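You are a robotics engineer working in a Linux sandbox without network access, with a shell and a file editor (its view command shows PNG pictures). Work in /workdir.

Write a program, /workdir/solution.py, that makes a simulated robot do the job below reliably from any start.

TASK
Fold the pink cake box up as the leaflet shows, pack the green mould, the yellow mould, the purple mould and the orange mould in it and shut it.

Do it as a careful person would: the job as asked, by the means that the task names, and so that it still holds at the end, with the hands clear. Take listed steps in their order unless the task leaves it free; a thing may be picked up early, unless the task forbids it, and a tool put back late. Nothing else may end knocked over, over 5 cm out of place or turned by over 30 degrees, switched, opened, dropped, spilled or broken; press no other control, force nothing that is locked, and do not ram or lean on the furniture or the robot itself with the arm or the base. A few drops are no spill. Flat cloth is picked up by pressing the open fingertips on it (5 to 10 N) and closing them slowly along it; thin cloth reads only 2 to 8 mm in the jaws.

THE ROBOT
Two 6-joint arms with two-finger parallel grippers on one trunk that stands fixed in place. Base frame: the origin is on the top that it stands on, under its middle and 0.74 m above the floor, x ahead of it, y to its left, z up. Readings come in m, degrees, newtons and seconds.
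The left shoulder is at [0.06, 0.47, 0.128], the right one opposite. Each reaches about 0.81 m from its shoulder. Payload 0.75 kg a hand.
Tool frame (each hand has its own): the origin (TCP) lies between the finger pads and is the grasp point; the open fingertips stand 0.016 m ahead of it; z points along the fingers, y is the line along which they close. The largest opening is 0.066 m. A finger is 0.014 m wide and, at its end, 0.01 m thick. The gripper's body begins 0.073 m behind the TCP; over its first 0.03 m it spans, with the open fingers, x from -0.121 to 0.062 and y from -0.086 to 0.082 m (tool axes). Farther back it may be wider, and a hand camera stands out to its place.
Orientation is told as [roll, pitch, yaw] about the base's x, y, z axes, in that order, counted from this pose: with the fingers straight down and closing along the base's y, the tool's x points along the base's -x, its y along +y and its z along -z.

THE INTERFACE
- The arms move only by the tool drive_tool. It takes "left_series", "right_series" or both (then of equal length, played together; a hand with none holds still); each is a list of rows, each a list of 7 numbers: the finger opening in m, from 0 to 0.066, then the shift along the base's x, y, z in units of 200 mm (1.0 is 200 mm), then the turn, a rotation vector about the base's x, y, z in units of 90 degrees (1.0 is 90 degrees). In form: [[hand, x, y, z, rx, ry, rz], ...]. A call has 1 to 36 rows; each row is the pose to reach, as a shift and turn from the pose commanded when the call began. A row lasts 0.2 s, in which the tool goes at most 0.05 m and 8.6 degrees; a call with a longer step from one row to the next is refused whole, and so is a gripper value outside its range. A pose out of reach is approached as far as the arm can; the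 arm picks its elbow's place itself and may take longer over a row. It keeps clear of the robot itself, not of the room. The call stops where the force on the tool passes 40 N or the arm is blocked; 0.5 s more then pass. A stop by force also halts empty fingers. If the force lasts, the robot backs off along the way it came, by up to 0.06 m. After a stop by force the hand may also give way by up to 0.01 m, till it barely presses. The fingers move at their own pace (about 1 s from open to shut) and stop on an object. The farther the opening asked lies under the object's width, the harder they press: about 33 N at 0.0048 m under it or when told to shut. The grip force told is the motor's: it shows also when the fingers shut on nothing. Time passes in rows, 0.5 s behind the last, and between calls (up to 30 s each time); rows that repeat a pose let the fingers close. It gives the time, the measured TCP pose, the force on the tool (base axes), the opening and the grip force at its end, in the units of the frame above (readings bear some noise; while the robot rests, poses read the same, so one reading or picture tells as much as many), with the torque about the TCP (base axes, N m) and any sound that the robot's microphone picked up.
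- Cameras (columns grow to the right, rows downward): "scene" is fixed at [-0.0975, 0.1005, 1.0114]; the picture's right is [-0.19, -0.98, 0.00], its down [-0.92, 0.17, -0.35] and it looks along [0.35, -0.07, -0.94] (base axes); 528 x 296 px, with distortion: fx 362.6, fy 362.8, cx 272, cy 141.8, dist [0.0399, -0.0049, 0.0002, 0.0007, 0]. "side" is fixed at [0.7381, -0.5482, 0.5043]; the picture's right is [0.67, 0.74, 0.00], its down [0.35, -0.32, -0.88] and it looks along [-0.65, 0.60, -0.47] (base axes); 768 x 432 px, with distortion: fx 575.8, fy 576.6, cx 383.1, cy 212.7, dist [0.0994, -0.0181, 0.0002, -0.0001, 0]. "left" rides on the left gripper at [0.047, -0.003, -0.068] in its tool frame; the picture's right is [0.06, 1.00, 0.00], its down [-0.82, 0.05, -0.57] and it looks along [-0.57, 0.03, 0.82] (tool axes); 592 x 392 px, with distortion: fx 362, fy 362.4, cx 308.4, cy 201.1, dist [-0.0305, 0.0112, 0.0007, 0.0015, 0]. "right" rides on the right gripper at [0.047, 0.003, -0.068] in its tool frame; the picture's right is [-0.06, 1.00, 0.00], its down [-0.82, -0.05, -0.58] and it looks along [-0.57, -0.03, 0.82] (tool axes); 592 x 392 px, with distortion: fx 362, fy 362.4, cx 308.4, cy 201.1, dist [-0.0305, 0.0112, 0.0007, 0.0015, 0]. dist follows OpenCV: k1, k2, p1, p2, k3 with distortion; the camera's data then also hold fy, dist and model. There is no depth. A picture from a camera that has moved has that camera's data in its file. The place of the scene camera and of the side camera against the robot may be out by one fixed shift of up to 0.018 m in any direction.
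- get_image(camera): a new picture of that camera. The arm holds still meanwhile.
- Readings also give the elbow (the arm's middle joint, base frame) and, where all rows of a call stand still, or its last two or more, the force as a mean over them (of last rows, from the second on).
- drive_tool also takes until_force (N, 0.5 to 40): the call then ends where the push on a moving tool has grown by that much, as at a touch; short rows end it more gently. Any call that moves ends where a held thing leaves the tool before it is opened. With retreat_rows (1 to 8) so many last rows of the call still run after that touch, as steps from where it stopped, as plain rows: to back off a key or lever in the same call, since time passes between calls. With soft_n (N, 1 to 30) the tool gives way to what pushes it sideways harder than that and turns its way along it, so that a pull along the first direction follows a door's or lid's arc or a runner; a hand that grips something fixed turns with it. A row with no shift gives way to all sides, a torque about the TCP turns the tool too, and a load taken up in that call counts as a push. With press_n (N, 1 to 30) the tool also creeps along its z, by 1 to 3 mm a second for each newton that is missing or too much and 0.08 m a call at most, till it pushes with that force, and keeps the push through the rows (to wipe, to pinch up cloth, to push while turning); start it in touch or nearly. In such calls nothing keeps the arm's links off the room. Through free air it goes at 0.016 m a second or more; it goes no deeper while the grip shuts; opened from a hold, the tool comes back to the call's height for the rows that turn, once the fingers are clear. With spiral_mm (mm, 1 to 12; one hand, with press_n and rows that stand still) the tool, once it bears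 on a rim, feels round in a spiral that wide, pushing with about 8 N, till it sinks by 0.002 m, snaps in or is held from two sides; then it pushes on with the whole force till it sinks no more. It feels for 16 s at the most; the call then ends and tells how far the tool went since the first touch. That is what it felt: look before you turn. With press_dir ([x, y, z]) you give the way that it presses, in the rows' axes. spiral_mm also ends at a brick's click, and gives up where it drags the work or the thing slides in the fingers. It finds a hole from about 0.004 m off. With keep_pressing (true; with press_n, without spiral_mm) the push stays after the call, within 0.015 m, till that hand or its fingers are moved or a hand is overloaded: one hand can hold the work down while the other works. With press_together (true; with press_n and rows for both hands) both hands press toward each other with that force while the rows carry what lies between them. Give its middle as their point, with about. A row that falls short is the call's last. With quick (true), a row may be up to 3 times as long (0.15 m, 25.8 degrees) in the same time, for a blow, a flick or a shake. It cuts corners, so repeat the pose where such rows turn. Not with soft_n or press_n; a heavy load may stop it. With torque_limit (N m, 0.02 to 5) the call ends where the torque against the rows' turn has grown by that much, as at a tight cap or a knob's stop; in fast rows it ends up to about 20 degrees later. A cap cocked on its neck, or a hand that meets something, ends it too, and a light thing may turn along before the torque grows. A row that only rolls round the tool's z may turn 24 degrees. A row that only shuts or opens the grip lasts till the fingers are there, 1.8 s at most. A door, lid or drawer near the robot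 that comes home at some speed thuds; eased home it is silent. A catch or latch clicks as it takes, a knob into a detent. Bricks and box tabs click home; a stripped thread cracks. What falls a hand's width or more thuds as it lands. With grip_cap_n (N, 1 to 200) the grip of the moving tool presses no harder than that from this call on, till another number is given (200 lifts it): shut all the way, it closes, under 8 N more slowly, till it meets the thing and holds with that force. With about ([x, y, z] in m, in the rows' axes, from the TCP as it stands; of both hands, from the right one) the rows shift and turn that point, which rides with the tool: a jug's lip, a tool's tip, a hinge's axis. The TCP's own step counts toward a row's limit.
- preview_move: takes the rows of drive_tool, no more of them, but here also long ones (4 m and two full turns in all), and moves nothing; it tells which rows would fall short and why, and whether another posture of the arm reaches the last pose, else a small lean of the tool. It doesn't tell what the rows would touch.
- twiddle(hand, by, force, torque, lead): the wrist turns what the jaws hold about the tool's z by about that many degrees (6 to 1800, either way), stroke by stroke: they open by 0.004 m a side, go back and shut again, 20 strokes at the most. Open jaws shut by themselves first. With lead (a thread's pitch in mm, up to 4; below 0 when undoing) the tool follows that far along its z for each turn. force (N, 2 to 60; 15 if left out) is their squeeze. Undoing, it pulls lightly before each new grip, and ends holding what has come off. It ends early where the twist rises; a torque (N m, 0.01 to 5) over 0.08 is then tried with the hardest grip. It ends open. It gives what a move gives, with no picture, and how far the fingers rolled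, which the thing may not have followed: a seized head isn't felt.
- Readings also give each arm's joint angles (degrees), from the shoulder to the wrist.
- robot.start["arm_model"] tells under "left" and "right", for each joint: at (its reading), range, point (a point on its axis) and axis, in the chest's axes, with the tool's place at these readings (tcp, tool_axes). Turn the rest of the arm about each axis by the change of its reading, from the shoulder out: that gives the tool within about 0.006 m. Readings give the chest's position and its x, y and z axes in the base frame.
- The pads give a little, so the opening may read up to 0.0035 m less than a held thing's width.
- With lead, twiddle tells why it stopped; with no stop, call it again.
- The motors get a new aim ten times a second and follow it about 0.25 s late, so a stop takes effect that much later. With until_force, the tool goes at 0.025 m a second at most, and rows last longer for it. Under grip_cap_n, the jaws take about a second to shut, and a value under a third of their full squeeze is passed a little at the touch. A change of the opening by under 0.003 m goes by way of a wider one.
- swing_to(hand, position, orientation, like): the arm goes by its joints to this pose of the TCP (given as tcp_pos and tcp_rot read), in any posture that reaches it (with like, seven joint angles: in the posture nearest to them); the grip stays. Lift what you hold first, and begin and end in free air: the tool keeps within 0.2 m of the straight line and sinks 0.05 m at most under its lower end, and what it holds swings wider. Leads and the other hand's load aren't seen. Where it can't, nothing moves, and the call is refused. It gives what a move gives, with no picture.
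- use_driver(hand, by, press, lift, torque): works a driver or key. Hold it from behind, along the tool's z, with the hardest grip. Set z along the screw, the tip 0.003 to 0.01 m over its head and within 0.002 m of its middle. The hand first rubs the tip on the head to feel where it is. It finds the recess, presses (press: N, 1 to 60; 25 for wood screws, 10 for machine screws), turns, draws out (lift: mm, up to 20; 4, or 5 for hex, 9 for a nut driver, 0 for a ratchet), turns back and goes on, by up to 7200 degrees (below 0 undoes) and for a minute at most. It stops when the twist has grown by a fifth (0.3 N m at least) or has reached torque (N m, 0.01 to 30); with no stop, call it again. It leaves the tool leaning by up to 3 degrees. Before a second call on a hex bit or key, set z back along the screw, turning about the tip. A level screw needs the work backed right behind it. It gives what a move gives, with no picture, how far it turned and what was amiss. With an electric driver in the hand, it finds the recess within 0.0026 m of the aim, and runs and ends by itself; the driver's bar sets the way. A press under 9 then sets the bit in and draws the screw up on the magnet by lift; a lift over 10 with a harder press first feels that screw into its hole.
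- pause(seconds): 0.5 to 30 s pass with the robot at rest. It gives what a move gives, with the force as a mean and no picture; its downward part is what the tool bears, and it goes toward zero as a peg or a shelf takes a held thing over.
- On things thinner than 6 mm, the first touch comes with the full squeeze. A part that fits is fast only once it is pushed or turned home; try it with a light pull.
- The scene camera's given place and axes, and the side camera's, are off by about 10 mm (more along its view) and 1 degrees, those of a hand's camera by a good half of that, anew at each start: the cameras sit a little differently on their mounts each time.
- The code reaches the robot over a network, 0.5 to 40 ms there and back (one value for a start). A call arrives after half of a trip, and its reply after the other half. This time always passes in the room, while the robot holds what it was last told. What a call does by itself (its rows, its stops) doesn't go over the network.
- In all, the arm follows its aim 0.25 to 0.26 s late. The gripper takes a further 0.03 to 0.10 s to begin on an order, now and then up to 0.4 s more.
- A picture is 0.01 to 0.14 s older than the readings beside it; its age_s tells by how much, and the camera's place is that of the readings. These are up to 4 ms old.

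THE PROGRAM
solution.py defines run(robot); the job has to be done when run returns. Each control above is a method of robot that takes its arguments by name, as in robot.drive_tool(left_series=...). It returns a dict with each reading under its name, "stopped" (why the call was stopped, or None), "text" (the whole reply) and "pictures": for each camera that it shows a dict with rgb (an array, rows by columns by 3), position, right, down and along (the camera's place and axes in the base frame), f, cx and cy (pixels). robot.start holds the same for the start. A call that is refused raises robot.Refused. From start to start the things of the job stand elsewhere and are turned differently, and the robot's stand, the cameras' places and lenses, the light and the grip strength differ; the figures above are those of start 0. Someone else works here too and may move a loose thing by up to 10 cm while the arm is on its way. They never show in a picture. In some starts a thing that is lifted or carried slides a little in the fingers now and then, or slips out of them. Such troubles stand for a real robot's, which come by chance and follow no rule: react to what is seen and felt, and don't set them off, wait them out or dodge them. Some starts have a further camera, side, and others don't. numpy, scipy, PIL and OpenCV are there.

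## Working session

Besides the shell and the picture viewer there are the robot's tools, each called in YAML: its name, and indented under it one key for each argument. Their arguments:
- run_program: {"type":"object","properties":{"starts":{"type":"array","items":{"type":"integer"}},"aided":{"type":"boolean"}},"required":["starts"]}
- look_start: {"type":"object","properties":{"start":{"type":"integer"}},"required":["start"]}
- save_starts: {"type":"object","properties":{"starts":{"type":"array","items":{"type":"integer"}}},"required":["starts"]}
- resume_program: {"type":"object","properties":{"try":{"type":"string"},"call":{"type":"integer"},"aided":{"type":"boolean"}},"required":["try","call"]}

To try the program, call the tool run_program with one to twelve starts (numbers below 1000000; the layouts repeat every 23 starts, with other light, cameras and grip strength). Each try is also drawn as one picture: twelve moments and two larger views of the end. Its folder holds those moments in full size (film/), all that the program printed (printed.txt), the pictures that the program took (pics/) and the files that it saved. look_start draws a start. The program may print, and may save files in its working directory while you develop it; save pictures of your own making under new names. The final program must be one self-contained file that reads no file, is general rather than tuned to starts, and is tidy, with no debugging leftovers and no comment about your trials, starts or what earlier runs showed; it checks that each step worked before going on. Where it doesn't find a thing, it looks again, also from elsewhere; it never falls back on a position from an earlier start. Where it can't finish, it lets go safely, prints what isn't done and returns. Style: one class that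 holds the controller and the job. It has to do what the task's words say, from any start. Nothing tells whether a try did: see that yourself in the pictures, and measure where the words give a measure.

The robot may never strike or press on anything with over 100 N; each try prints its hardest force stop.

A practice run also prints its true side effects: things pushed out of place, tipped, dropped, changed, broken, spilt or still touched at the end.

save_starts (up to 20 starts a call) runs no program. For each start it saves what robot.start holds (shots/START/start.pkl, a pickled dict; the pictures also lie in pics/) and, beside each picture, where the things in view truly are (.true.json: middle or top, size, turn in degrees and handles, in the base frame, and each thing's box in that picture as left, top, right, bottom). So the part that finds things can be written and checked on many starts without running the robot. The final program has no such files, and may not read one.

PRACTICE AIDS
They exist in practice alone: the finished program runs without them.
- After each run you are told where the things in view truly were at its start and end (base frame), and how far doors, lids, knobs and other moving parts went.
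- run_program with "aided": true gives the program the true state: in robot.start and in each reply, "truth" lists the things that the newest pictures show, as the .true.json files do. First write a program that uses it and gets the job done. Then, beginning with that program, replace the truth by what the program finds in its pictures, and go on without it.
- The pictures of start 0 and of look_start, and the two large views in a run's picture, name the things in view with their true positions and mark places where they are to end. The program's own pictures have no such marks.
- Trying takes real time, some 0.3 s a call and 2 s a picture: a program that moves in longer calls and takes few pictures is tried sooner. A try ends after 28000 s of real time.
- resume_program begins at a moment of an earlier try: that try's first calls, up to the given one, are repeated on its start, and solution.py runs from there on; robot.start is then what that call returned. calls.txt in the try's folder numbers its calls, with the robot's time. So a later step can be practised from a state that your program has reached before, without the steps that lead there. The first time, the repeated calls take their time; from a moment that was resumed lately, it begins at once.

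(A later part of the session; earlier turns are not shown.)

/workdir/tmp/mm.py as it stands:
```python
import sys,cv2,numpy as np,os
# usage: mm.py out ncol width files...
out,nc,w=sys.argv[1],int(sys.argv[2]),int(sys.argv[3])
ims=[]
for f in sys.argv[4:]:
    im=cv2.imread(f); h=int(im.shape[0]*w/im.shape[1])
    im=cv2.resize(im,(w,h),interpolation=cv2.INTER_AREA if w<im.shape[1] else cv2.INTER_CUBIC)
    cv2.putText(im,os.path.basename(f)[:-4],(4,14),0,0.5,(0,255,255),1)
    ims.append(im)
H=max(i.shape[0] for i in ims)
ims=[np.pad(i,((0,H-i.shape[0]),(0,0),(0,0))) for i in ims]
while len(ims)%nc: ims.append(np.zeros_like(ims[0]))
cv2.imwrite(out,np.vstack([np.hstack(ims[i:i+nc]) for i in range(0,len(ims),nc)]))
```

```bash
cd /workdir/src; cat b_arm.py
```

```text
class Packer:
    """The controller of both arms, what is known of the scene, and the job."""

    def __init__(self, robot):
        self.robot = robot
        self.reading = start = robot.start
        model = start['arm_model']
        self.shoulder = {h: 1000 * np.add(model[h]['point'][1], start['chest position'])
                         for h in SIDE}
        self.limits = {h: np.array(model[h]['range'])[JOINTS].T for h in SIDE}
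        # Estimates: the box's pose, its panels' angles and the errors of arms and cameras.
        self.est = defaultdict(float, x=np.nan)
        self.edge = np.inf
        self.moulds = {}
        self.board = []
        self.seen = {}
        self.disturbed = {}
        self.holder = self.grip = None
        self.load = {h: np.zeros((0, 3)) for h in SIDE}
        self.clicks = 0
        self.pictures = 0
        self.latched = set()
        self.gap = {h: self.opening(h) for h in SIDE}
        self.push = {h: np.zeros(3) for h in SIDE}
        self.trend = {h: np.zeros(6) for h in SIDE}
        self.joints = {h: self.read_joints(h) for h in SIDE}
        self.command = {}
        self.anchored = set()
        self.trail = {h: [] for h in SIDE}
        self.active = LEFT
        self.mount = {}
        for h in SIDE:
            tip, axes = self.tool(h, self.joints[h])
            view = self.develop(h, start['pictures'][h])
            self.mount[h] = (view.place - tip) @ axes, axes.T @ view.axes

    # ---- Arms

    def footing(self, hand, true):
        """An arm's axes and shoulder: as they truly stand, or as its readings take them to."""
        error = self.vector(hand + ' foot') * true
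        return spin(error[:3]), self.shoulder[hand] + error[3:]

    def chain(self, hand, q, true=True):
        """Fingertips and tool axes, with a point and the direction of each joint's axis."""
        k, (foot, shoulder) = SIDE[hand], self.footing(hand, true)
        upper = foot @ turn(Z, -k * q[0]) @ turn(Y, q[1])
        fore = upper @ turn(Y, q[2])
        twisted = fore @ turn(Z, -k * q[3])
        axes = twisted @ turn(Y, q[4]) @ turn(Z, -k * q[5])
        elbow = shoulder + upper @ (60, 0, 300)
        wrist = elbow + 300 * fore[:, 2]
        return (wrist + (200 + TIP) * axes[:, 2], axes,
                np.array([shoulder, shoulder, elbow, wrist, wrist, wrist]),
                np.array([-k * foot[:, 2], upper[:, 1], upper[:, 1], -k * fore[:, 2], twisted[:, 1],
                          -k * axes[:, 2]]))

    def tool(self, hand, q, true=True):
        return self.chain(hand, q, true)[:2]

    def solve(self, hand, way, near=None, true=True):
        """Joint angles for a way point, elbow up, with the wrist in the posture nearest to `near`."""
        k, upper, crank = SIDE[hand], np.hypot(300, 60), np.arctan2(60, 300)
        foot, shoulder = self.footing(hand, true)
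        x, y, z = (way.tip - (200 + TIP) * way.axes[:, 2] - shoulder) @ foot
        far = np.clip(norm([x, y, z]), 10, upper + 299.99)
        swing = np.arctan2(y, x)
        lift = np.arctan2(np.hypot(x, y), z) - np.arccos((60 ** 2 + far ** 2) / (2 * upper * far))
        bend = np.arccos((far ** 2 - upper ** 2 - 300 ** 2) / (600 * upper))
        m = (foot @ turn(Z, np.degrees(swing)) @ turn(Y, np.degrees(lift + bend))).T @ way.axes
        twist, roll = np.arctan2(m[1, 2], m[0, 2]), np.arctan2(m[2, 1], -m[2, 0])
        pitch = np.arccos(np.clip(m[2, 2], -1, 1))
        both = np.degrees([[-k * swing, lift - crank, bend + crank, flip - k * twist, j * pitch,
                            flip - k * roll] for j, flip in ((1, 0), (-1, np.pi))])
        if near is None:
            return (both[0] + 180) % 360 - 180
        both = (both - near + 180) % 360 - 180
        return near + both[np.abs(both).sum(1).argmin()]

    def margin(self, hand, q):
        """How far the joints are from their limits and from singular postures."""
        q = q - self.vector(hand + ' joints')
        low, high = self.limits[hand]
        return min((q - low).min(), (high - q).min(), abs(q[4]) - 6, .7 * (q[2] - 23))

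    def within(self, hand, q, spare=2):
        """The nearest joint angles that the arm can take, with the elbow still bent."""
        low, high = self.limits[hand] + self.vector(hand + ' joints')
        return np.clip(q, np.maximum(low + spare, [-180, -180, 25, -180, -180, -180]), high - spare)

    def weight(self, hand, q):
        """The torque of the arm's own weight on shoulder and elbow, in N m."""
        tip, axes, (_, shoulder, elbow, wrist, _, _), lines = self.chain(hand, q)
        masses = np.array([.79, .32, .41, .115, .6])
        places = np.array([shoulder + .74 * (elbow - shoulder), elbow + .53 * (wrist - elbow),
                           elbow + .83 * (wrist - elbow), wrist + 47 * axes[:, 2],
                           tip + axes @ (-28, 0, -111)])
        ahead = np.cross(lines[1], Z) * 9.81e-3
        return np.array([0, masses @ (places - shoulder) @ ahead,
                         masses[1:] @ (places[1:] - elbow) @ ahead, 0, 0, 0])

    def vector(self, owner):
        """The six estimated errors of an arm's joints or foot, of a camera or of a single view."""
        return np.array([self.est[owner, i] for i in range(6)])

    def read_joints(self, hand):
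        axes = Rotation.from_euler('xyz', self.reading[hand + '_tcp_rot'], degrees=True).as_matrix() @ DOWN
        tip = np.multiply(self.reading[hand + '_tcp_pos'], 1000) + TIP * axes[:, 2]
        near = np.array(self.reading[hand + '_joint angles'])[JOINTS]
        return self.solve(hand, Way(tip, axes), near, true=False)

    def true_joints(self, hand):
        return self.read_joints(hand) + self.vector(hand + ' joints')

    def opening(self, hand):
        return 1000 * self.reading[hand + '_finger_gap']

    def aim(self, hand):
        """The way point at which the hand is meant to be now."""
        return Way(*self.tool(hand, self.joints[hand]), self.gap[hand], self.push[hand])

    def motor(self, hand, q, trend, push):
        """The joints to command so that the soft arm truly stands at q and exerts a force."""
        tip, _, points, lines = self.chain(hand, q)
        weight = self.weight(hand, q)
        return (q - self.vector(hand + ' joints') - .16 * weight
                + (FRICTION + .052 * abs(weight)) * trend
                + np.cross(lines, tip - points) @ push / 1000 / STIFFNESS)

    def tcp(self, hand, q):
        tip, axes = self.tool(hand, q, true=False)
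        return tip - TIP * axes[:, 2], axes

    # ---- Motion

    def call(self, control, **arguments):
        self.reading = getattr(self.robot, control)(**arguments)
        self.clicks += self.reading['text'].count('click')
        return self.reading['stopped']

    def wait(self, seconds):
        self.call('pause', seconds=seconds)

    def anchor(self, hand):
        """Rows are relative to the last command, so set that to a known pose."""
        q = self.motor(hand, self.joints[hand], self.trend[hand], self.push[hand])
        place, axes = self.command[hand] = self.tcp(hand, q)
        angles = Rotation.from_matrix(axes @ DOWN).as_euler('xyz', degrees=True)
        try:
            for _ in range(3):
                if not self.call('swing_to', hand=hand, position=(place / 1000).tolist(),
                                 orientation=angles.tolist(), like=np.insert(q, 2, 0).tolist()):
                    break
            self.anchored.add(hand)
        except self.robot.Refused:
            self.command[hand] = self.tcp(hand, self.read_joints(hand))
            self.anchored.discard(hand)

    def play(self, tracks, **options):
        """Drive the hands along tracks of equal length, made of joints, opening and force."""
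        rows = {h: [] for h in tracks}
        for h, track in tracks.items():
            if h not in self.anchored:
                self.anchor(h)
            self.active = h
            self.trail[h] += [(self.joints[h], self.gap[h], self.push[h]), *track]
            last, trend = self.joints[h], self.trend[h]
            for q, gap, push in track:
                last, trend = q, np.clip(trend + (q - last) / .1, -1, 1)
                rows[h].append((self.tcp(h, self.motor(h, q, trend, push)), gap, q, trend, push))
        done, total = 0, len(track)
        while done < total:
            series = {h + '_series': [[float(np.clip(gap, 0, OPEN)) / 1000,
                                       *((place - self.command[h][0]) / 200).tolist(),
                                       *(between(self.command[h][1], axes) / 90).tolist()]
                                      for (place, axes), gap, *_ in rows[h][done:done + 36]]
                      for h in rows}
            stop = self.call('drive_tool', **series, **options)
            row = re.search(r'row (\d+)', stop or '')
            done = min(total, done + (max(1, int(row[1])) if row else 36))
            blocked = stop and 'left the tool' not in stop
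            for h in rows:
                reached = rows[h][done - 1]
                self.command[h], self.gap[h], self.joints[h], self.trend[h], self.push[h] = reached
                if blocked:
                    self.joints[h], self.trend[h], self.push[h] = self.true_joints(h), np.zeros(6), 0 * Z
            if stop or 'out of reach' in self.reading['text']:
                for h in sorted(SIDE, key=lambda h: h not in rows):
                    self.anchor(h)
            if blocked:
                raise RuntimeError(stop)

    def track(self, hand, ways, speed):
        """Joints, opening and force for each row along straight lines between way points."""
        last, q, track = self.aim(hand), self.joints[hand], []
        for way in ways:
            shift, rotation = way.tip - last.tip, between(last.axes, way.axes)
            wider, harder = way.gap - last.gap, way.push - last.push
            rows = max(norm(shift) / (.2 * speed), norm(rotation) / 7, abs(wider) / 12, norm(harder) / 5)
            count = max(1, int(np.ceil(rows)))
            for u in np.arange(1, count + 1) / count:
                step = Way(last.tip + u * shift, spin(u * rotation) @ last.axes)
                q = self.within(hand, self.solve(hand, step, q))
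                track.append((q, last.gap + u * wider, last.push + u * harder))
            last = way
        return track

    def move(self, hand, *ways, speed=80, rest=0):
        """Go straight from way point to way point; `speed` is in mm/s and `rest` in rows."""
        track = self.track(hand, ways, speed)
        self.play({hand: track + track[-1:] * rest})

    def move_both(self, ways, speed):
        """Move both hands so that they pass their way points at the same time."""
        tracks = {h: [] for h in SIDE}
        saved = dict(self.joints), dict(self.gap), dict(self.push)
        for pair in zip(ways[LEFT], ways[RIGHT]):
            parts = {h: self.track(h, [way], speed) for h, way in zip(SIDE, pair)}
            count = max(map(len, parts.values()))
            for h, (*_, end) in parts.items():
                begin = self.joints[h], self.gap[h], self.push[h]
                tracks[h] += zip(*[line(a, b, count + 1)[1:] for a, b in zip(begin, end)])
                self.joints[h], self.gap[h], self.push[h] = end
        self.joints, self.gap, self.push = saved
        self.play(tracks)

    def withdraw(self, hand, distance, gap):
        """Open the fingers and draw them back along their length."""
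        way = self.aim(hand)._replace(gap=gap)
        self.move(hand, way)
        self.move(hand, backed(way, distance), speed=150)

    def retrace(self, hand):
        """Go back the way that the hand came since it was last in free air or at rest."""
        trail, self.trail[hand] = self.trail[hand], []
        if trail:
            nearest = np.argmin([norm(q - self.joints[hand]) for q, _, _ in trail])
            self.play({hand: [(q, gap, 0 * Z) for q, gap, _ in trail[nearest::-1]]}, quick=True)
            self.trail[hand] = []

    def lift(self, hand, height):
        way = self.aim(hand)
        self.move(hand, moved(way, 0), moved(way, height * Z), speed=60)

    # ---- Planning

    def clearance(self, hand, q, gap, skip=0, touch=(), alone=False):
        """The arm's distance from the nearest obstacle that it is not meant to touch."""
        tip, axes, joints, _ = self.chain(hand, q)
        load = tip + self.load[hand] @ axes.T
        points, whole = (np.r_[hand_points(tip, axes, gap, n), load] for n in (skip, 0))
        forearm, (x, _, z) = line(joints[2], joints[3], 12), points.T
        leaflet = min(self.edge, 380) - 430
        gaps = [np.hypot((x - self.edge).clip(0), z.clip(0)).min(),
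                np.maximum((x - leaflet) * sin(55) + z * cos(55), z - 260).min(),
                to_segment(points, *POLE[::2]) - 20, to_segment(points, *POLE[:2]) - 40,
                to_segment(forearm, *POLE[::2]) - 50,
                to_segment(points, joints[0] - 120 * Z, joints[0] - 50 * Z) - 99]
        if np.isfinite(self.est['x']):
            for name, place in self.placed().items():
                gaps.append(to_panel(forearm, name, *place) - 30)
                if name not in touch:
                    gaps.append(to_panel(points, name, *place))
        gaps += [to_disc(points, spot, 60, 10) for spot in self.board]
        gaps += [to_disc(whole, foot, 22, foot[2] + 21) for colour, foot in self.moulds.items()
                 if colour not in touch]
        if not alone:
            other = OTHER[hand]
            tip, axes, joints, _ = self.chain(other, self.joints[other])
            gaps += [to_hand(points, tip, axes, self.gap[other]), to_segment(points, *joints[2:4]) - 35,
                     to_hand(forearm, tip, axes, self.gap[other]) - 35]
        return min(gaps)

    def rate(self, hand, ways, margin=12, room=12, skip=2, **options):
        """The worst share of the wanted joint margin and clearance along some way points."""
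        q, worst = None, np.inf
        for way in ways:
            q = self.solve(hand, way, q)
            worst = min(worst, self.margin(hand, q) / margin,
                        self.clearance(hand, q, way.gap, skip, **options) / room)
        return worst

    def choose(self, hand, plan, choices, part=slice(None), **options):
        """The way points of the first choice that is roomy enough, or else of the best one."""
        best = -np.inf, None
        for choice in choices:
            ways = plan(*choice)
            best = max(best, (self.rate(hand, ways[part], **options), ways), key=lambda b: b[0])
            if best[0] >= 1:
                break
        if best[0] < -1:
            raise RuntimeError(f'the {hand} arm has no room')
        return best[1]

    def routes(self, hand, start, goal):
        """Corners, in joint angles, of ever wider routes between two postures."""
        def raised(q, height):
            tip, axes = self.tool(hand, q)
            above = Way(np.r_[tip[:2], height], axes)
            return self.within(hand, self.solve(hand, above, q), 8) if height > tip[2] else q

        for z in (0, 60, 100, 150, 200, 260, 320):
            yield start, raised(start, z), raised(goal, z), goal
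        for x, y, z in ((360, 300, 150), (360, 300, 280), (200, 300, 280), (300, 200, 330)):
            via = self.solve(hand, Way(np.array([x, y * SIDE[hand], z]), DOWN))
            for first, last in product((0, 100, z), repeat=2):
                yield start, raised(start, first), via, raised(goal, last), goal

    def route_track(self, hand, corners, gap):
        """A quick track along a route. The fingers take their new opening on its middle part."""
        track = []
        for leg, (a, b) in enumerate(pairwise(corners)):
            poses = [self.tool(hand, q) for q in line(a, b, 6)]
            rows = [max(norm(p1 - p) / 9, norm(between(r, r1)) / 3.4)
                    for (p, r), (p1, r1) in pairwise(poses)]
            count = int(np.ceil(max(abs(b - a).max() / 15, *rows) - 1e-3))
            for u in np.linspace(0, 1, count + 2)[1:] if count > 0 else ():
                opened = np.clip(leg - 1 + u, 0, 1)
                track.append((a + (b - a) * (u + sin(90 * u) ** 2) / 2,
                              self.gap[hand] + opened * (gap - self.gap[hand]), 0 * Z))
        return track[:-1] + [(corners[-1], gap, 0 * Z)]

    def travel(self, hand, way, rest=0):
        """Go to a way point through free air, by the first route that keeps clear of everything."""
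        start, goal = self.joints[hand], self.within(hand, self.solve(hand, way))
        ends = [(self.tool(hand, q)[0], self.clearance(hand, q, gap) - 2)
                for q, gap in ((start, self.gap[hand]), (goal, way.gap))]

        def slack(q, gap):
            tip = self.tool(hand, q)[0]
            return self.clearance(hand, q, gap) - min(20, *[room + .15 * norm(tip - p) for p, room in ends])

        best = -np.inf, []
        for corners in self.routes(hand, start, goal):
            track, worst, last = self.route_track(hand, corners, way.gap), np.inf, start
            for q, gap, _ in track:
                worst, last = min(worst, *[slack(p, gap) for p in line(last, q, 4)[1:]]), q
                if worst <= best[0]:
                    break
            else:
                best = worst, track
            if best[0] >= 0:
                break
        self.play({hand: best[1] + best[1][-1:] * rest}, quick=True)
        self.trail[hand] = []

    def park(self, hand):
        self.travel(hand, Way(np.array([330, 400 * SIDE[hand], 200]), DOWN, OPEN))
```

```bash
cd /workdir; f=""; for n in 93 95 97 98 100 103 104 106 110 111 112 114; do a=$(ls runs/078_start$n/pics/*_left.png | tail -1); cp $a tmp/e_$n.png; f="$f tmp/e_$n.png"; done; python3 tmp/mm.py tmp/m1.png 4 400 $f; ls runs/078_start100/pics/*.png | awk -F/ '{print $4}' | tr '\n' ' '
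```

```text
000_left.png 000_right.png 000_scene.png 000_side.png 005_scene.png 008_right.png 010_right.png 013_right.png 015_right.png 018_right.png 020_right.png 023_right.png 026_right.png 028_right.png 032_left.png 035_left.png 037_left.png 040_left.png 042_left.png 045_left.png 047_left.png 050_left.png 052_left.png 055_scene.png 064_left.png 066_right.png 067_scene.png 088_left.png 090_right.png 091_scene.png 108_left.png 109_scene.png 124_left.png 126_right.png 127_scene.png 135_right.png 136_scene.png 143_right.png 144_scene.png 151_right.png 152_scene.png 164_left.png 165_scene.png 172_left.png 173_scene.png 179_left.png 180_scene.png 183_left.png 184_scene.png 193_left.png 194_scene.png 206_right.png 207_scene.png 216_right.png 217_scene.png 222_right.png 223_scene.png 238_right.png 239_scene.png 245_right.png 246_scene.png 257_left.png 258_scene.png 273_left.png 274_scene.png 280_left.png 281_scene.png 284_left.png 285_scene.png 291_left.png 292_scene.png 293_scene.png 295_left.png 297_left.png 299_left.png 309_left.png 310_scene.png 311_scene.png 313_left.png 315_left.png 317_left.png 326_left.png 327_scene.png 328_scene.png 330_left.png 332_left.png 334_left.png 343_left.png 344_scene.png 345_scene.png 347_left.png 349_left.png 351_left.png 360_left.png 362_right.png 363_scene.png 364_scene.png 366_left.png 368_left.png 370_left.png 379_left.png 380_scene.png 387_left.png 388_scene.png 396_left.png 397_scene.png 404_left.png 405_scene.png 416_right.png 417_scene.png 424_right.png 425_scene.png 431_left.png 432_scene.png 438_left.png 440_right.png 441_scene.png 
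```

View /workdir/tmp/m1.png

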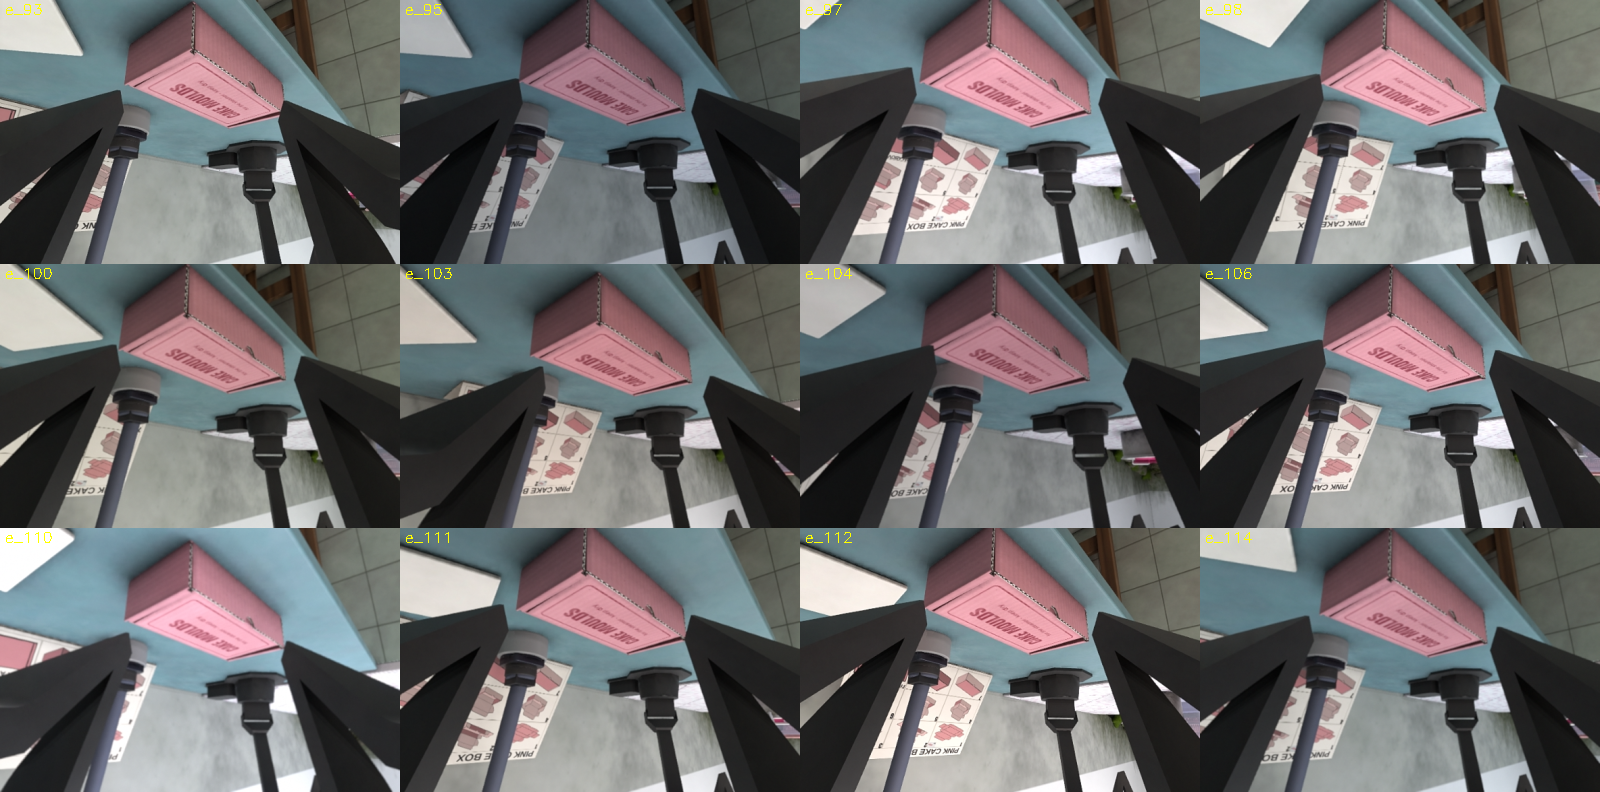

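```bash
cd /workdir/runs/078_start100/pics; cat 351_left.json | head -40; python3 /workdir/tmp/mm.py /workdir/tmp/m1.png 4 480 345_scene.png 347_left.png 349_left.png 351_left.png 360_left.png 363_scene.png 366_left.png 370_left.png
```

```text
{"position": [0.1331, 0.2525, 0.1373], "right": [0.0835, -0.9282, 0.3626], "down": [-0.8024, 0.1532, 0.5768], "along": [-0.5909, -0.3391, -0.732], "f": 362.0, "cx": 308.4, "cy": 201.1, "fy": 362.4, "dist": [-0.0305, 0.0112, 0.0007, 0.0015, 0], "model": "radial", "age_s": 0.044}
```

View /workdir/tmp/m1.png

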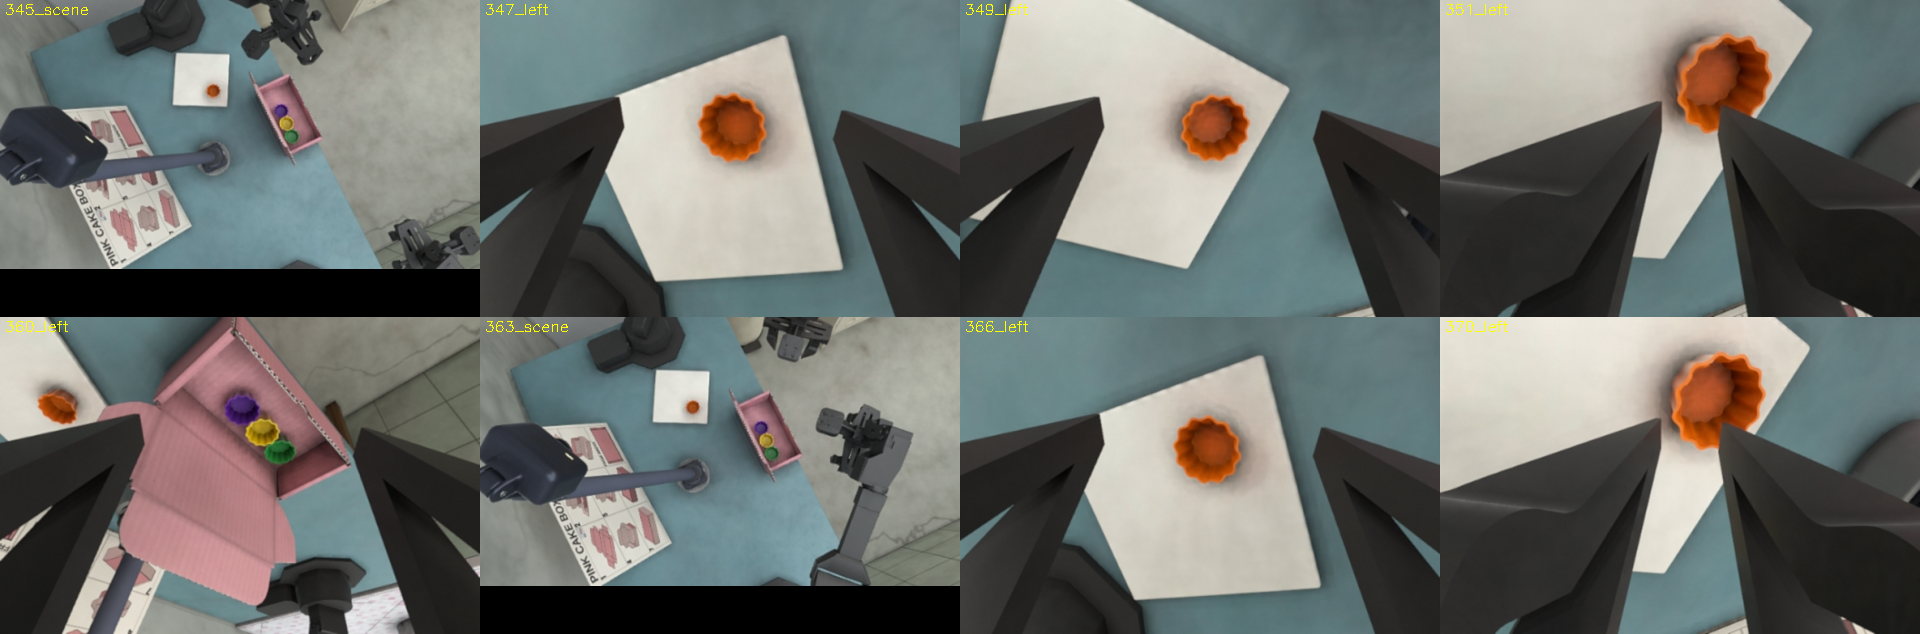

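```bash
cd /workdir/src; cat c_see.py
```

```text
    # ---- The box's model

    def pose(self):
        return [self.est[key] for key in POSE]

    def placed(self, angles=()):
        """Axes and origin that take each panel from the flat blank to the base frame."""
        est, angles = self.est, dict(angles)
        places = {'base': (turn(Z, est['yaw']), np.array([est['x'], est['y'], 0]))}
        for name, panel in PANELS.items():
            if panel.parent:
                fold = turn((panel.out[1], -panel.out[0], 0), angles.get(name, est[name]))
                axes, origin = places[panel.parent]
                places[name] = axes @ fold, origin + axes @ (panel.hinge - fold @ panel.hinge)
        return places

    def on_panel(self, name, x, y, z, angles=()):
        """Where a point of the flat blank is now, and the axes of its panel."""
        axes, origin = self.placed(angles)[name]
        return origin + axes @ (x, y, z), axes

    def on_box(self, x, y, z):
        return self.on_panel('base', x, y, z)[0]

    def in_box(self, point):
        axes, origin = self.placed()['base']
        return (point - origin) @ axes

    def turned(self, axes):
        """Axes or a direction given in the box frame, in the base frame."""
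        return turn(Z, self.est['yaw']) @ axes

    # ---- Vision

    def develop(self, camera, picture):
        """An undistorted picture with its redness and a vote on each pixel: pink, not or unknown."""
        lens = np.array([[picture['f'], 0, picture['cx']], [0, picture['fy'], picture['cy']], [0, 0, 1]])
        rgb = picture['rgb'].astype(np.float32)
        rgb, inside = (cv2.undistort(image, lens, np.asarray(picture['dist']))
                       for image in (rgb, np.ones(rgb.shape[:2], np.float32)))
        red, green, blue = cv2.GaussianBlur(rgb, (0, 0), .6).transpose(2, 0, 1)
        pinkness = (.65 * red + .35 * blue - green) / ((red + green + blue) / 3 + 20)
        glaring = red > 248
        vote = np.where(glaring, ((pinkness - .01) / .02).clip(0, 1), ((pinkness - .08) / .04).clip(-1, 1))
        vote[blue < .6 * green] = -1
        axes = np.c_[picture['right'], picture['down'], picture['along']]
        self.pictures += 1
        view = SimpleNamespace(
            camera=camera, name=self.pictures, lens=lens, rgb=rgb, redness=red - green, vote=vote,
            lines=np.clip(cv2.morphologyEx(pinkness, cv2.MORPH_BLACKHAT, np.ones((9, 9))) / .06 - .3, 0, 1),
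            place=1000 * np.asarray(picture['position']), axes=Rotation.from_matrix(axes).as_matrix(),
            joints=self.read_joints(camera) if camera in SIDE else None)
        view.hidden = (inside < .99) | self.own_body(view)
        view.vote[view.hidden] = 0
        return view

    def own_body(self, view):
        """The pixels that the robot itself covers."""
        mask = np.zeros(view.vote.shape, np.uint8)
        balls = [(p, 22) for p in line(*POLE[::2], 30)] + [(20 * Z, 48)]
        for h in SIDE:
            if h == view.camera:
                dark, patch = (view.rgb.max(2) < 75).astype(np.uint8), np.ones((11, 11))
                mask |= cv2.dilate(cv2.morphologyEx(dark, cv2.MORPH_OPEN, patch), patch)
            else:
                tip, axes, joints, _ = self.chain(h, self.true_joints(h))
                balls += [(p, 14) for p in hand_points(tip, axes, self.opening(h))]
                balls += [(p, 48) for a, b in (joints[1:3], joints[2:4]) for p in line(a, b, 14)]
        centres, radii = map(np.array, zip(*balls))
        place, axes = self.camera(view)
        for pixel, radius, depth in zip(self.project(view, centres), radii, (centres - place) @ axes[:, 2]):
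            if depth > 2 * radius:
                cv2.circle(mask, tuple(map(int, pixel)), int(view.lens[0, 0] * radius / depth + 1), 1, -1)
        return mask > 0

    def photograph(self, camera):
        return self.develop(camera, self.robot.get_image(camera=camera)['pictures'][camera])

    def camera(self, view):
        """Where the camera truly was: its place and axes, with the estimated errors taken out."""
        place, axes = view.place, view.axes
        if view.camera in SIDE:
            read = self.tool(view.camera, view.joints, true=False)
            true = self.tool(view.camera, view.joints + self.vector(view.camera + ' joints'))
            change = true[1] @ read[1].T
            place, axes = true[0] + change @ (place - read[0]), change @ axes
        error = self.vector(view.camera) + self.vector(view.name)
        return place + axes @ error[3:], axes @ spin(error[:3])

    def project(self, view, points):
        place, axes = self.camera(view)
        local = (points - place) @ axes @ view.lens.T
        return local[..., :2] / np.maximum(local[..., 2:], 20)

    def rays(self, view, pixels):
        place, axes = self.camera(view)
        return place, np.c_[pixels, np.ones(len(pixels))] @ np.linalg.inv(view.lens).T @ axes.T

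    def outline(self, view, placed):
        """The pixels that the box would cover."""
        corners = [origin + (PANELS[name].outline + 1.5 * Z) @ axes.T
                   for name, (axes, origin) in placed.items()]
        pixels = (16 * self.project(view, np.concatenate(corners))).astype(np.int32)
        mask = np.zeros(view.vote.shape, np.uint8)
        for polygon in np.split(pixels, np.cumsum([len(c) for c in corners])[:-1]):
            cv2.fillConvexPoly(mask, polygon, 1, shift=4)
        return mask > 0

    def overlap(self, views):
        """The pink area that the box explains less the other area that it covers, in cm²."""
        placed = self.placed()
        return sum(view.vote[self.outline(view, placed)].sum()
                   * (norm(view.place - placed['base'][1]) / view.lens[0, 0] / 10) ** 2 for view in views)

    def search(self, views, spreads, rounds=4):
        """Coarse fit: change one estimate at a time, in ever smaller steps, while the overlap grows."""
        start = {key: self.est[key] for key in spreads}

        def score():
            strain = sum(((self.est[key] - start[key]) / spreads[key]) ** 2 for key in spreads)
            return self.overlap(views) - strain / 2

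        best = score()
        for size in .5 ** np.arange(rounds):
            for _ in range(6):
                before = best
                for key, way in product(spreads, (size, -size)):
                    self.est[key] += way * spreads[key]
                    value = score()
                    if value > best:
                        best = value
                    else:
                        self.est[key] -= way * spreads[key]
                if best == before:
                    break
        return best

    def trace(self, views, name):
        """Find a flap's angle also where it stands before pink: there its cut edges show as thin lines."""
        expected, scores = self.est[name], []
        for angle in np.arange(-45, 125, 2.5):
            self.est[name] = angle
            placed, score = self.placed(), self.overlap(views) - abs(angle - expected) / 40
            points = self.marks(OWNERS == list(PANELS).index(name))[:, 0].reshape(-1, 2, 3).mean(1)
            for view in views:
                pixels = self.project(view, points)
                cut = ~meets_pink(*self.rays(view, pixels), placed)
                score += .6 * map_coordinates(view.lines * ~view.hidden, pixels[cut].T[::-1], order=1).sum()
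            scores.append((score, angle))
        self.est[name] = max(scores)[1]

    def marks(self, chosen):
        """Pairs of points along the panels' edges, in the base frame."""
        axes, origins = map(np.array, zip(*self.placed().values()))
        owners = OWNERS[chosen]
        return origins[owners, None] + np.einsum('nij,nkj->nki', axes[owners], MARKS[chosen])

    def match(self, view, reach):
        """Where the picture shows the edges at which the model's pink ends, within `reach` pixels."""
        placed, chosen = self.placed(), np.arange(len(MARKS))
        pixels, ahead = self.project(view, self.marks(chosen)).transpose(1, 0, 2)
        normals = unit((ahead - pixels) @ [[0, -1], [1, 0]])
        chosen = chosen[((pixels > 0) & (pixels < view.vote.shape[::-1])).all(1)]

        def pink(offset):
            return meets_pink(*self.rays(view, pixels[chosen] + offset * normals[chosen]), placed)

        normals[chosen[pink(.05)]] *= -1
        for offset in (-.05, .05, -2.5, .9):
            chosen = chosen[pink(offset) == (offset < 0)]
        pixels, normals, steps = pixels[chosen], normals[chosen], np.arange(-reach - 1, reach + 1.1, .5)
        across = (pixels[:, None] + normals[:, None] * steps[:, None]).transpose(2, 0, 1)[::-1]
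        redness = map_coordinates(np.where(view.hidden, np.nan, view.redness), across, order=1, cval=np.nan)
        fall, steps = np.nan_to_num(redness[:, :-4] - redness[:, 4:]), steps[2:-2]
        peak = (fall * np.exp(-(steps / reach) ** 2 / 2)).argmax(1).clip(1, len(steps) - 2)
        before, most, after = (fall[np.arange(len(peak)), peak + i] for i in (-1, 0, 1))
        offset = steps[peak] + (before - after) / np.minimum(before - 2 * most + after, -1e-6) / 4
        good = (most > 10) & (np.minimum(before, after) > 0) & (abs(offset - steps[peak]) < 1)
        view.expected = np.isfinite(redness[:, len(steps) // 2 + 2]).sum()
        view.edges = chosen[good], (pixels + offset[:, None] * normals)[good], normals[good]

    def misfit(self, view):
        """By how many pixels the model's edges miss the matched ones."""
        chosen, found, normals = view.edges
        return ((self.project(view, self.marks(chosen)[:, 0]) - found) * normals).sum(1)

    def adjust(self, views, priors, scale):
        """One robust Gauss-Newton step on the matched edges; `priors` holds means and spreads."""
        keys = list(priors)
        means, spreads = np.array([priors[key] for key in keys], float).T
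        normal = np.diag(spreads ** -2)
        slope = (np.array([self.est[key] for key in keys]) - means) / spreads ** 2
        for view in views:
            misfit = self.misfit(view)
            jacobian = np.zeros((len(keys), len(misfit)))
            for i, key in enumerate(keys):
                if isinstance(key, str) or key[0] == view.name or view.camera in str(key[0]):
                    self.est[key] += .01
                    jacobian[i] = (self.misfit(view) - misfit) / .01
                    self.est[key] -= .01
            weighted = jacobian / (1 + (misfit / scale) ** 2)
            normal, slope = normal + weighted @ jacobian.T, slope + weighted @ misfit
        for key, step in zip(keys, np.linalg.solve(normal, slope)):
            self.est[key] -= step

    def refine(self, views, priors, reaches=(12, 8, 5, 3, 3)):
        """Fine fit on the edges, which are sought within ever fewer pixels."""
        for reach in reaches:
            for view in views:
                self.match(view, reach if view.camera in SIDE else max(2, reach // 2))
            for _ in range(2):
                self.adjust(views, priors, reach / 4)

    def support(self, view):
        """The share of the edges that the picture should show which lie where the model has them."""
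        return (abs(self.misfit(view)) < 1.5).sum() / max(view.expected, 30)

    def wobble(self, owner, angle, shift):
        """Priors for the six errors of a camera or of a single view."""
        return {(owner, i): (0, spread) for i, spread in enumerate([angle] * 3 + [shift] * 3)}

    def priors(self, spreads):
        """Priors that keep some estimates near their present values."""
        return {key: (self.est[key], spread) for key, spread in spreads.items()}

    def viewpoint(self, hand, target, azimuth, lean, distance, roll):
        """The way point from which the hand's camera sees a target between the open fingers."""
        place, axes = self.mount[hand]
        toward = -tilt(azimuth, lean)[:, 2]
        camera = frame(-toward, turn(Z, roll) @ X) @ turn(X, -6)
        axes = camera @ axes.T
        return Way(target + distance * toward - axes @ place, axes, OPEN)

    def view_from(self, hand, way):
        self.travel(hand, way, rest=2)
        return self.photograph(hand)

    def seek(self, view):
        """Look for the box, folded as far as it is, anywhere on the table."""
        rows, columns = np.nonzero(view.vote > .5)
        eye, rays = self.rays(view, np.c_[columns, rows])
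        points = eye - rays * eye[2] / rays[:, 2:]
        points = points[(points[:, 0] > -60) & (points[:, 0] < 500) & (abs(points[:, 1]) < 450)]
        if len(points) < 500:
            return False
        results = []
        for yaw in range(-180, 180, 30):
            x, y, _ = np.median(points, 0) + turn(Z, yaw) @ X * 55 * cos(self.est['back'])
            self.est.update(x=x, y=y, yaw=yaw)
            results.append((self.search([view], dict(x=30, y=30, yaw=12)), self.pose()))
        self.est.update(zip(POSE, max(results)[1]))
        return True

    def find_blank(self, view):
        """Locate the flat blank in one view, and tell whether its edges fit."""
        if not self.seek(view):
            return False
        self.refine([view], self.priors(dict(x=10, y=10, yaw=3)) | self.wobble(view.name, 1, 10))
        return self.support(view) > .5

    def survey(self, hand, count=9):
        """Pictures of the flat blank from postures that differ as much as they can."""
        target, around = self.on_box(-25, 40 * SIDE[hand], 0), range(0, 360, 45)
        weights, postures, chosen, views = (3, 2, 2, 1.5, 1.5, .8), [], [], []
        for azimuth, (lean, distance), roll in product(around, ((15, 330), (42, 270)), around):
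            way = self.viewpoint(hand, target, azimuth, lean, distance, roll)
            q = self.solve(hand, way)
            if self.margin(hand, q) > 14 and abs(q[3]) < 110 and self.clearance(hand, q, OPEN) > 50:
                postures.append((q * weights, way))
        last = self.joints[hand] * weights
        for _ in range(min(count, len(postures))):
            taken = [q for q, _ in chosen] or [last]
            chosen.append(max(postures, key=lambda posture: norm(posture[0] - taken).min()))
        while chosen:
            last, way = chosen.pop(np.argmin([abs(q - last).max() for q, _ in chosen]))
            views.append(self.view_from(hand, way))
        self.park(hand)
        return views

    def calibrate(self, scene, views):
        """Fit the errors of the joints and cameras together with the blank's pose."""
        for view in [scene] + views:
            self.search([view], {(view.name, i): 4 if i < 3 else 15 for i in range(6)}, 5)
            self.refine([view], self.wobble(view.name, 5, 30))
        views = [view for view in views if self.support(view) > .5]
        if min(sum(view.camera == h for view in views) for h in SIDE) < 5:
            return False
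        priors = self.priors(dict(x=20, y=20, yaw=3))
        priors |= self.wobble('scene', 1, 10) | self.wobble(scene.name, .002, .02)
        for h in SIDE:
            priors |= self.wobble(h, .6, 5) | self.wobble(h + ' foot', .4, 3)
            priors |= {(h + ' joints', i): (0, spread) for i, spread in enumerate((2, 1, 1, 2.5, 2, 2))}
        for view in views:
            priors |= self.wobble(view.name, .2, .7)
        for scale in (3, 3, 2):
            self.adjust([scene] + views, priors, scale)
        self.refine([scene] + views, priors, (3,))
        return True

    def find_edge(self, views):
        """The table's front edge: the x at which the colour changes all along y."""
        xs, ys = self.est['x'] + np.arange(-20, 330), np.arange(-450, 450, 5)
        grid, found = np.stack(np.broadcast_arrays(xs[:, None], ys, 0), -1), []
        for view in views:
            pixels = self.project(view, grid).astype(np.float32)
            colour = np.where((view.hidden | (view.vote > 0))[..., None], np.nan, view.rgb)
            colour = cv2.remap(colour / (colour.sum(2, keepdims=True) + 30), pixels, None, cv2.INTER_LINEAR,
                               borderValue=(np.nan,) * 3)
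            change = colour[6:] - colour[:-6]
            seen = np.isfinite(change[..., 0]).sum(1)
            strength = norm(np.nansum(change, 1)) / (seen + 20)
            x = xs[strength.argmax() + 3]
            if strength.max() > .015:
                found.append((view.place[0] < x, x))
        behind = [x for sees_top, x in found if sees_top]
        return np.median(behind if len(behind) > 2 else [x for _, x in found] or [np.inf])

    def sight(self, view, colour):
        """The ray to the middle of a mould's patch, or None if the view has no whole one."""
        hue, saturation, value = cv2.cvtColor(view.rgb / 255, cv2.COLOR_RGB2HSV).transpose(2, 0, 1)
        middle, width, vivid = COLOURS[colour]
        tinted = abs(hue - middle) < width
        mask = (tinted & (saturation > vivid) & (value > .12)).astype(np.uint8)
        best = .5, None
        for contour in cv2.findContours(cv2.morphologyEx(mask, cv2.MORPH_CLOSE, np.ones((3, 3))),
                                        cv2.RETR_EXTERNAL, cv2.CHAIN_APPROX_NONE)[0]:
            hull = cv2.convexHull(contour)
            area, x, y = map(cv2.moments(hull).get, ('m00', 'm10', 'm01'))
            if area > 30 and tinted[cv2.fillConvexPoly(0 * mask, hull, 1) > 0].mean() > .65:
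                eye, (ray,) = self.rays(view, [[x / area, y / area]])
                depth = (25 - eye[2]) / ray[2]
                size = np.sqrt(area / np.pi) * depth / view.lens[0, 0] / 21
                if -150 < (eye + depth * ray)[0] < self.edge + 10 and abs(size - 1) < best[0]:
                    best = abs(size - 1), (eye, unit(ray))
        return best[1]

    def note_moulds(self, view):
        """Update the moulds that a view shows; one that seems not to have moved keeps its place."""
        for colour in COLOURS:
            sight = self.sight(view, colour)
            if sight:
                foot = sight[0] + sight[1] * (25 - sight[0][2]) / sight[1][2] - 17 * Z
                if norm(foot - self.moulds.get(colour, np.inf)) > 12:
                    self.moulds[colour] = foot
```

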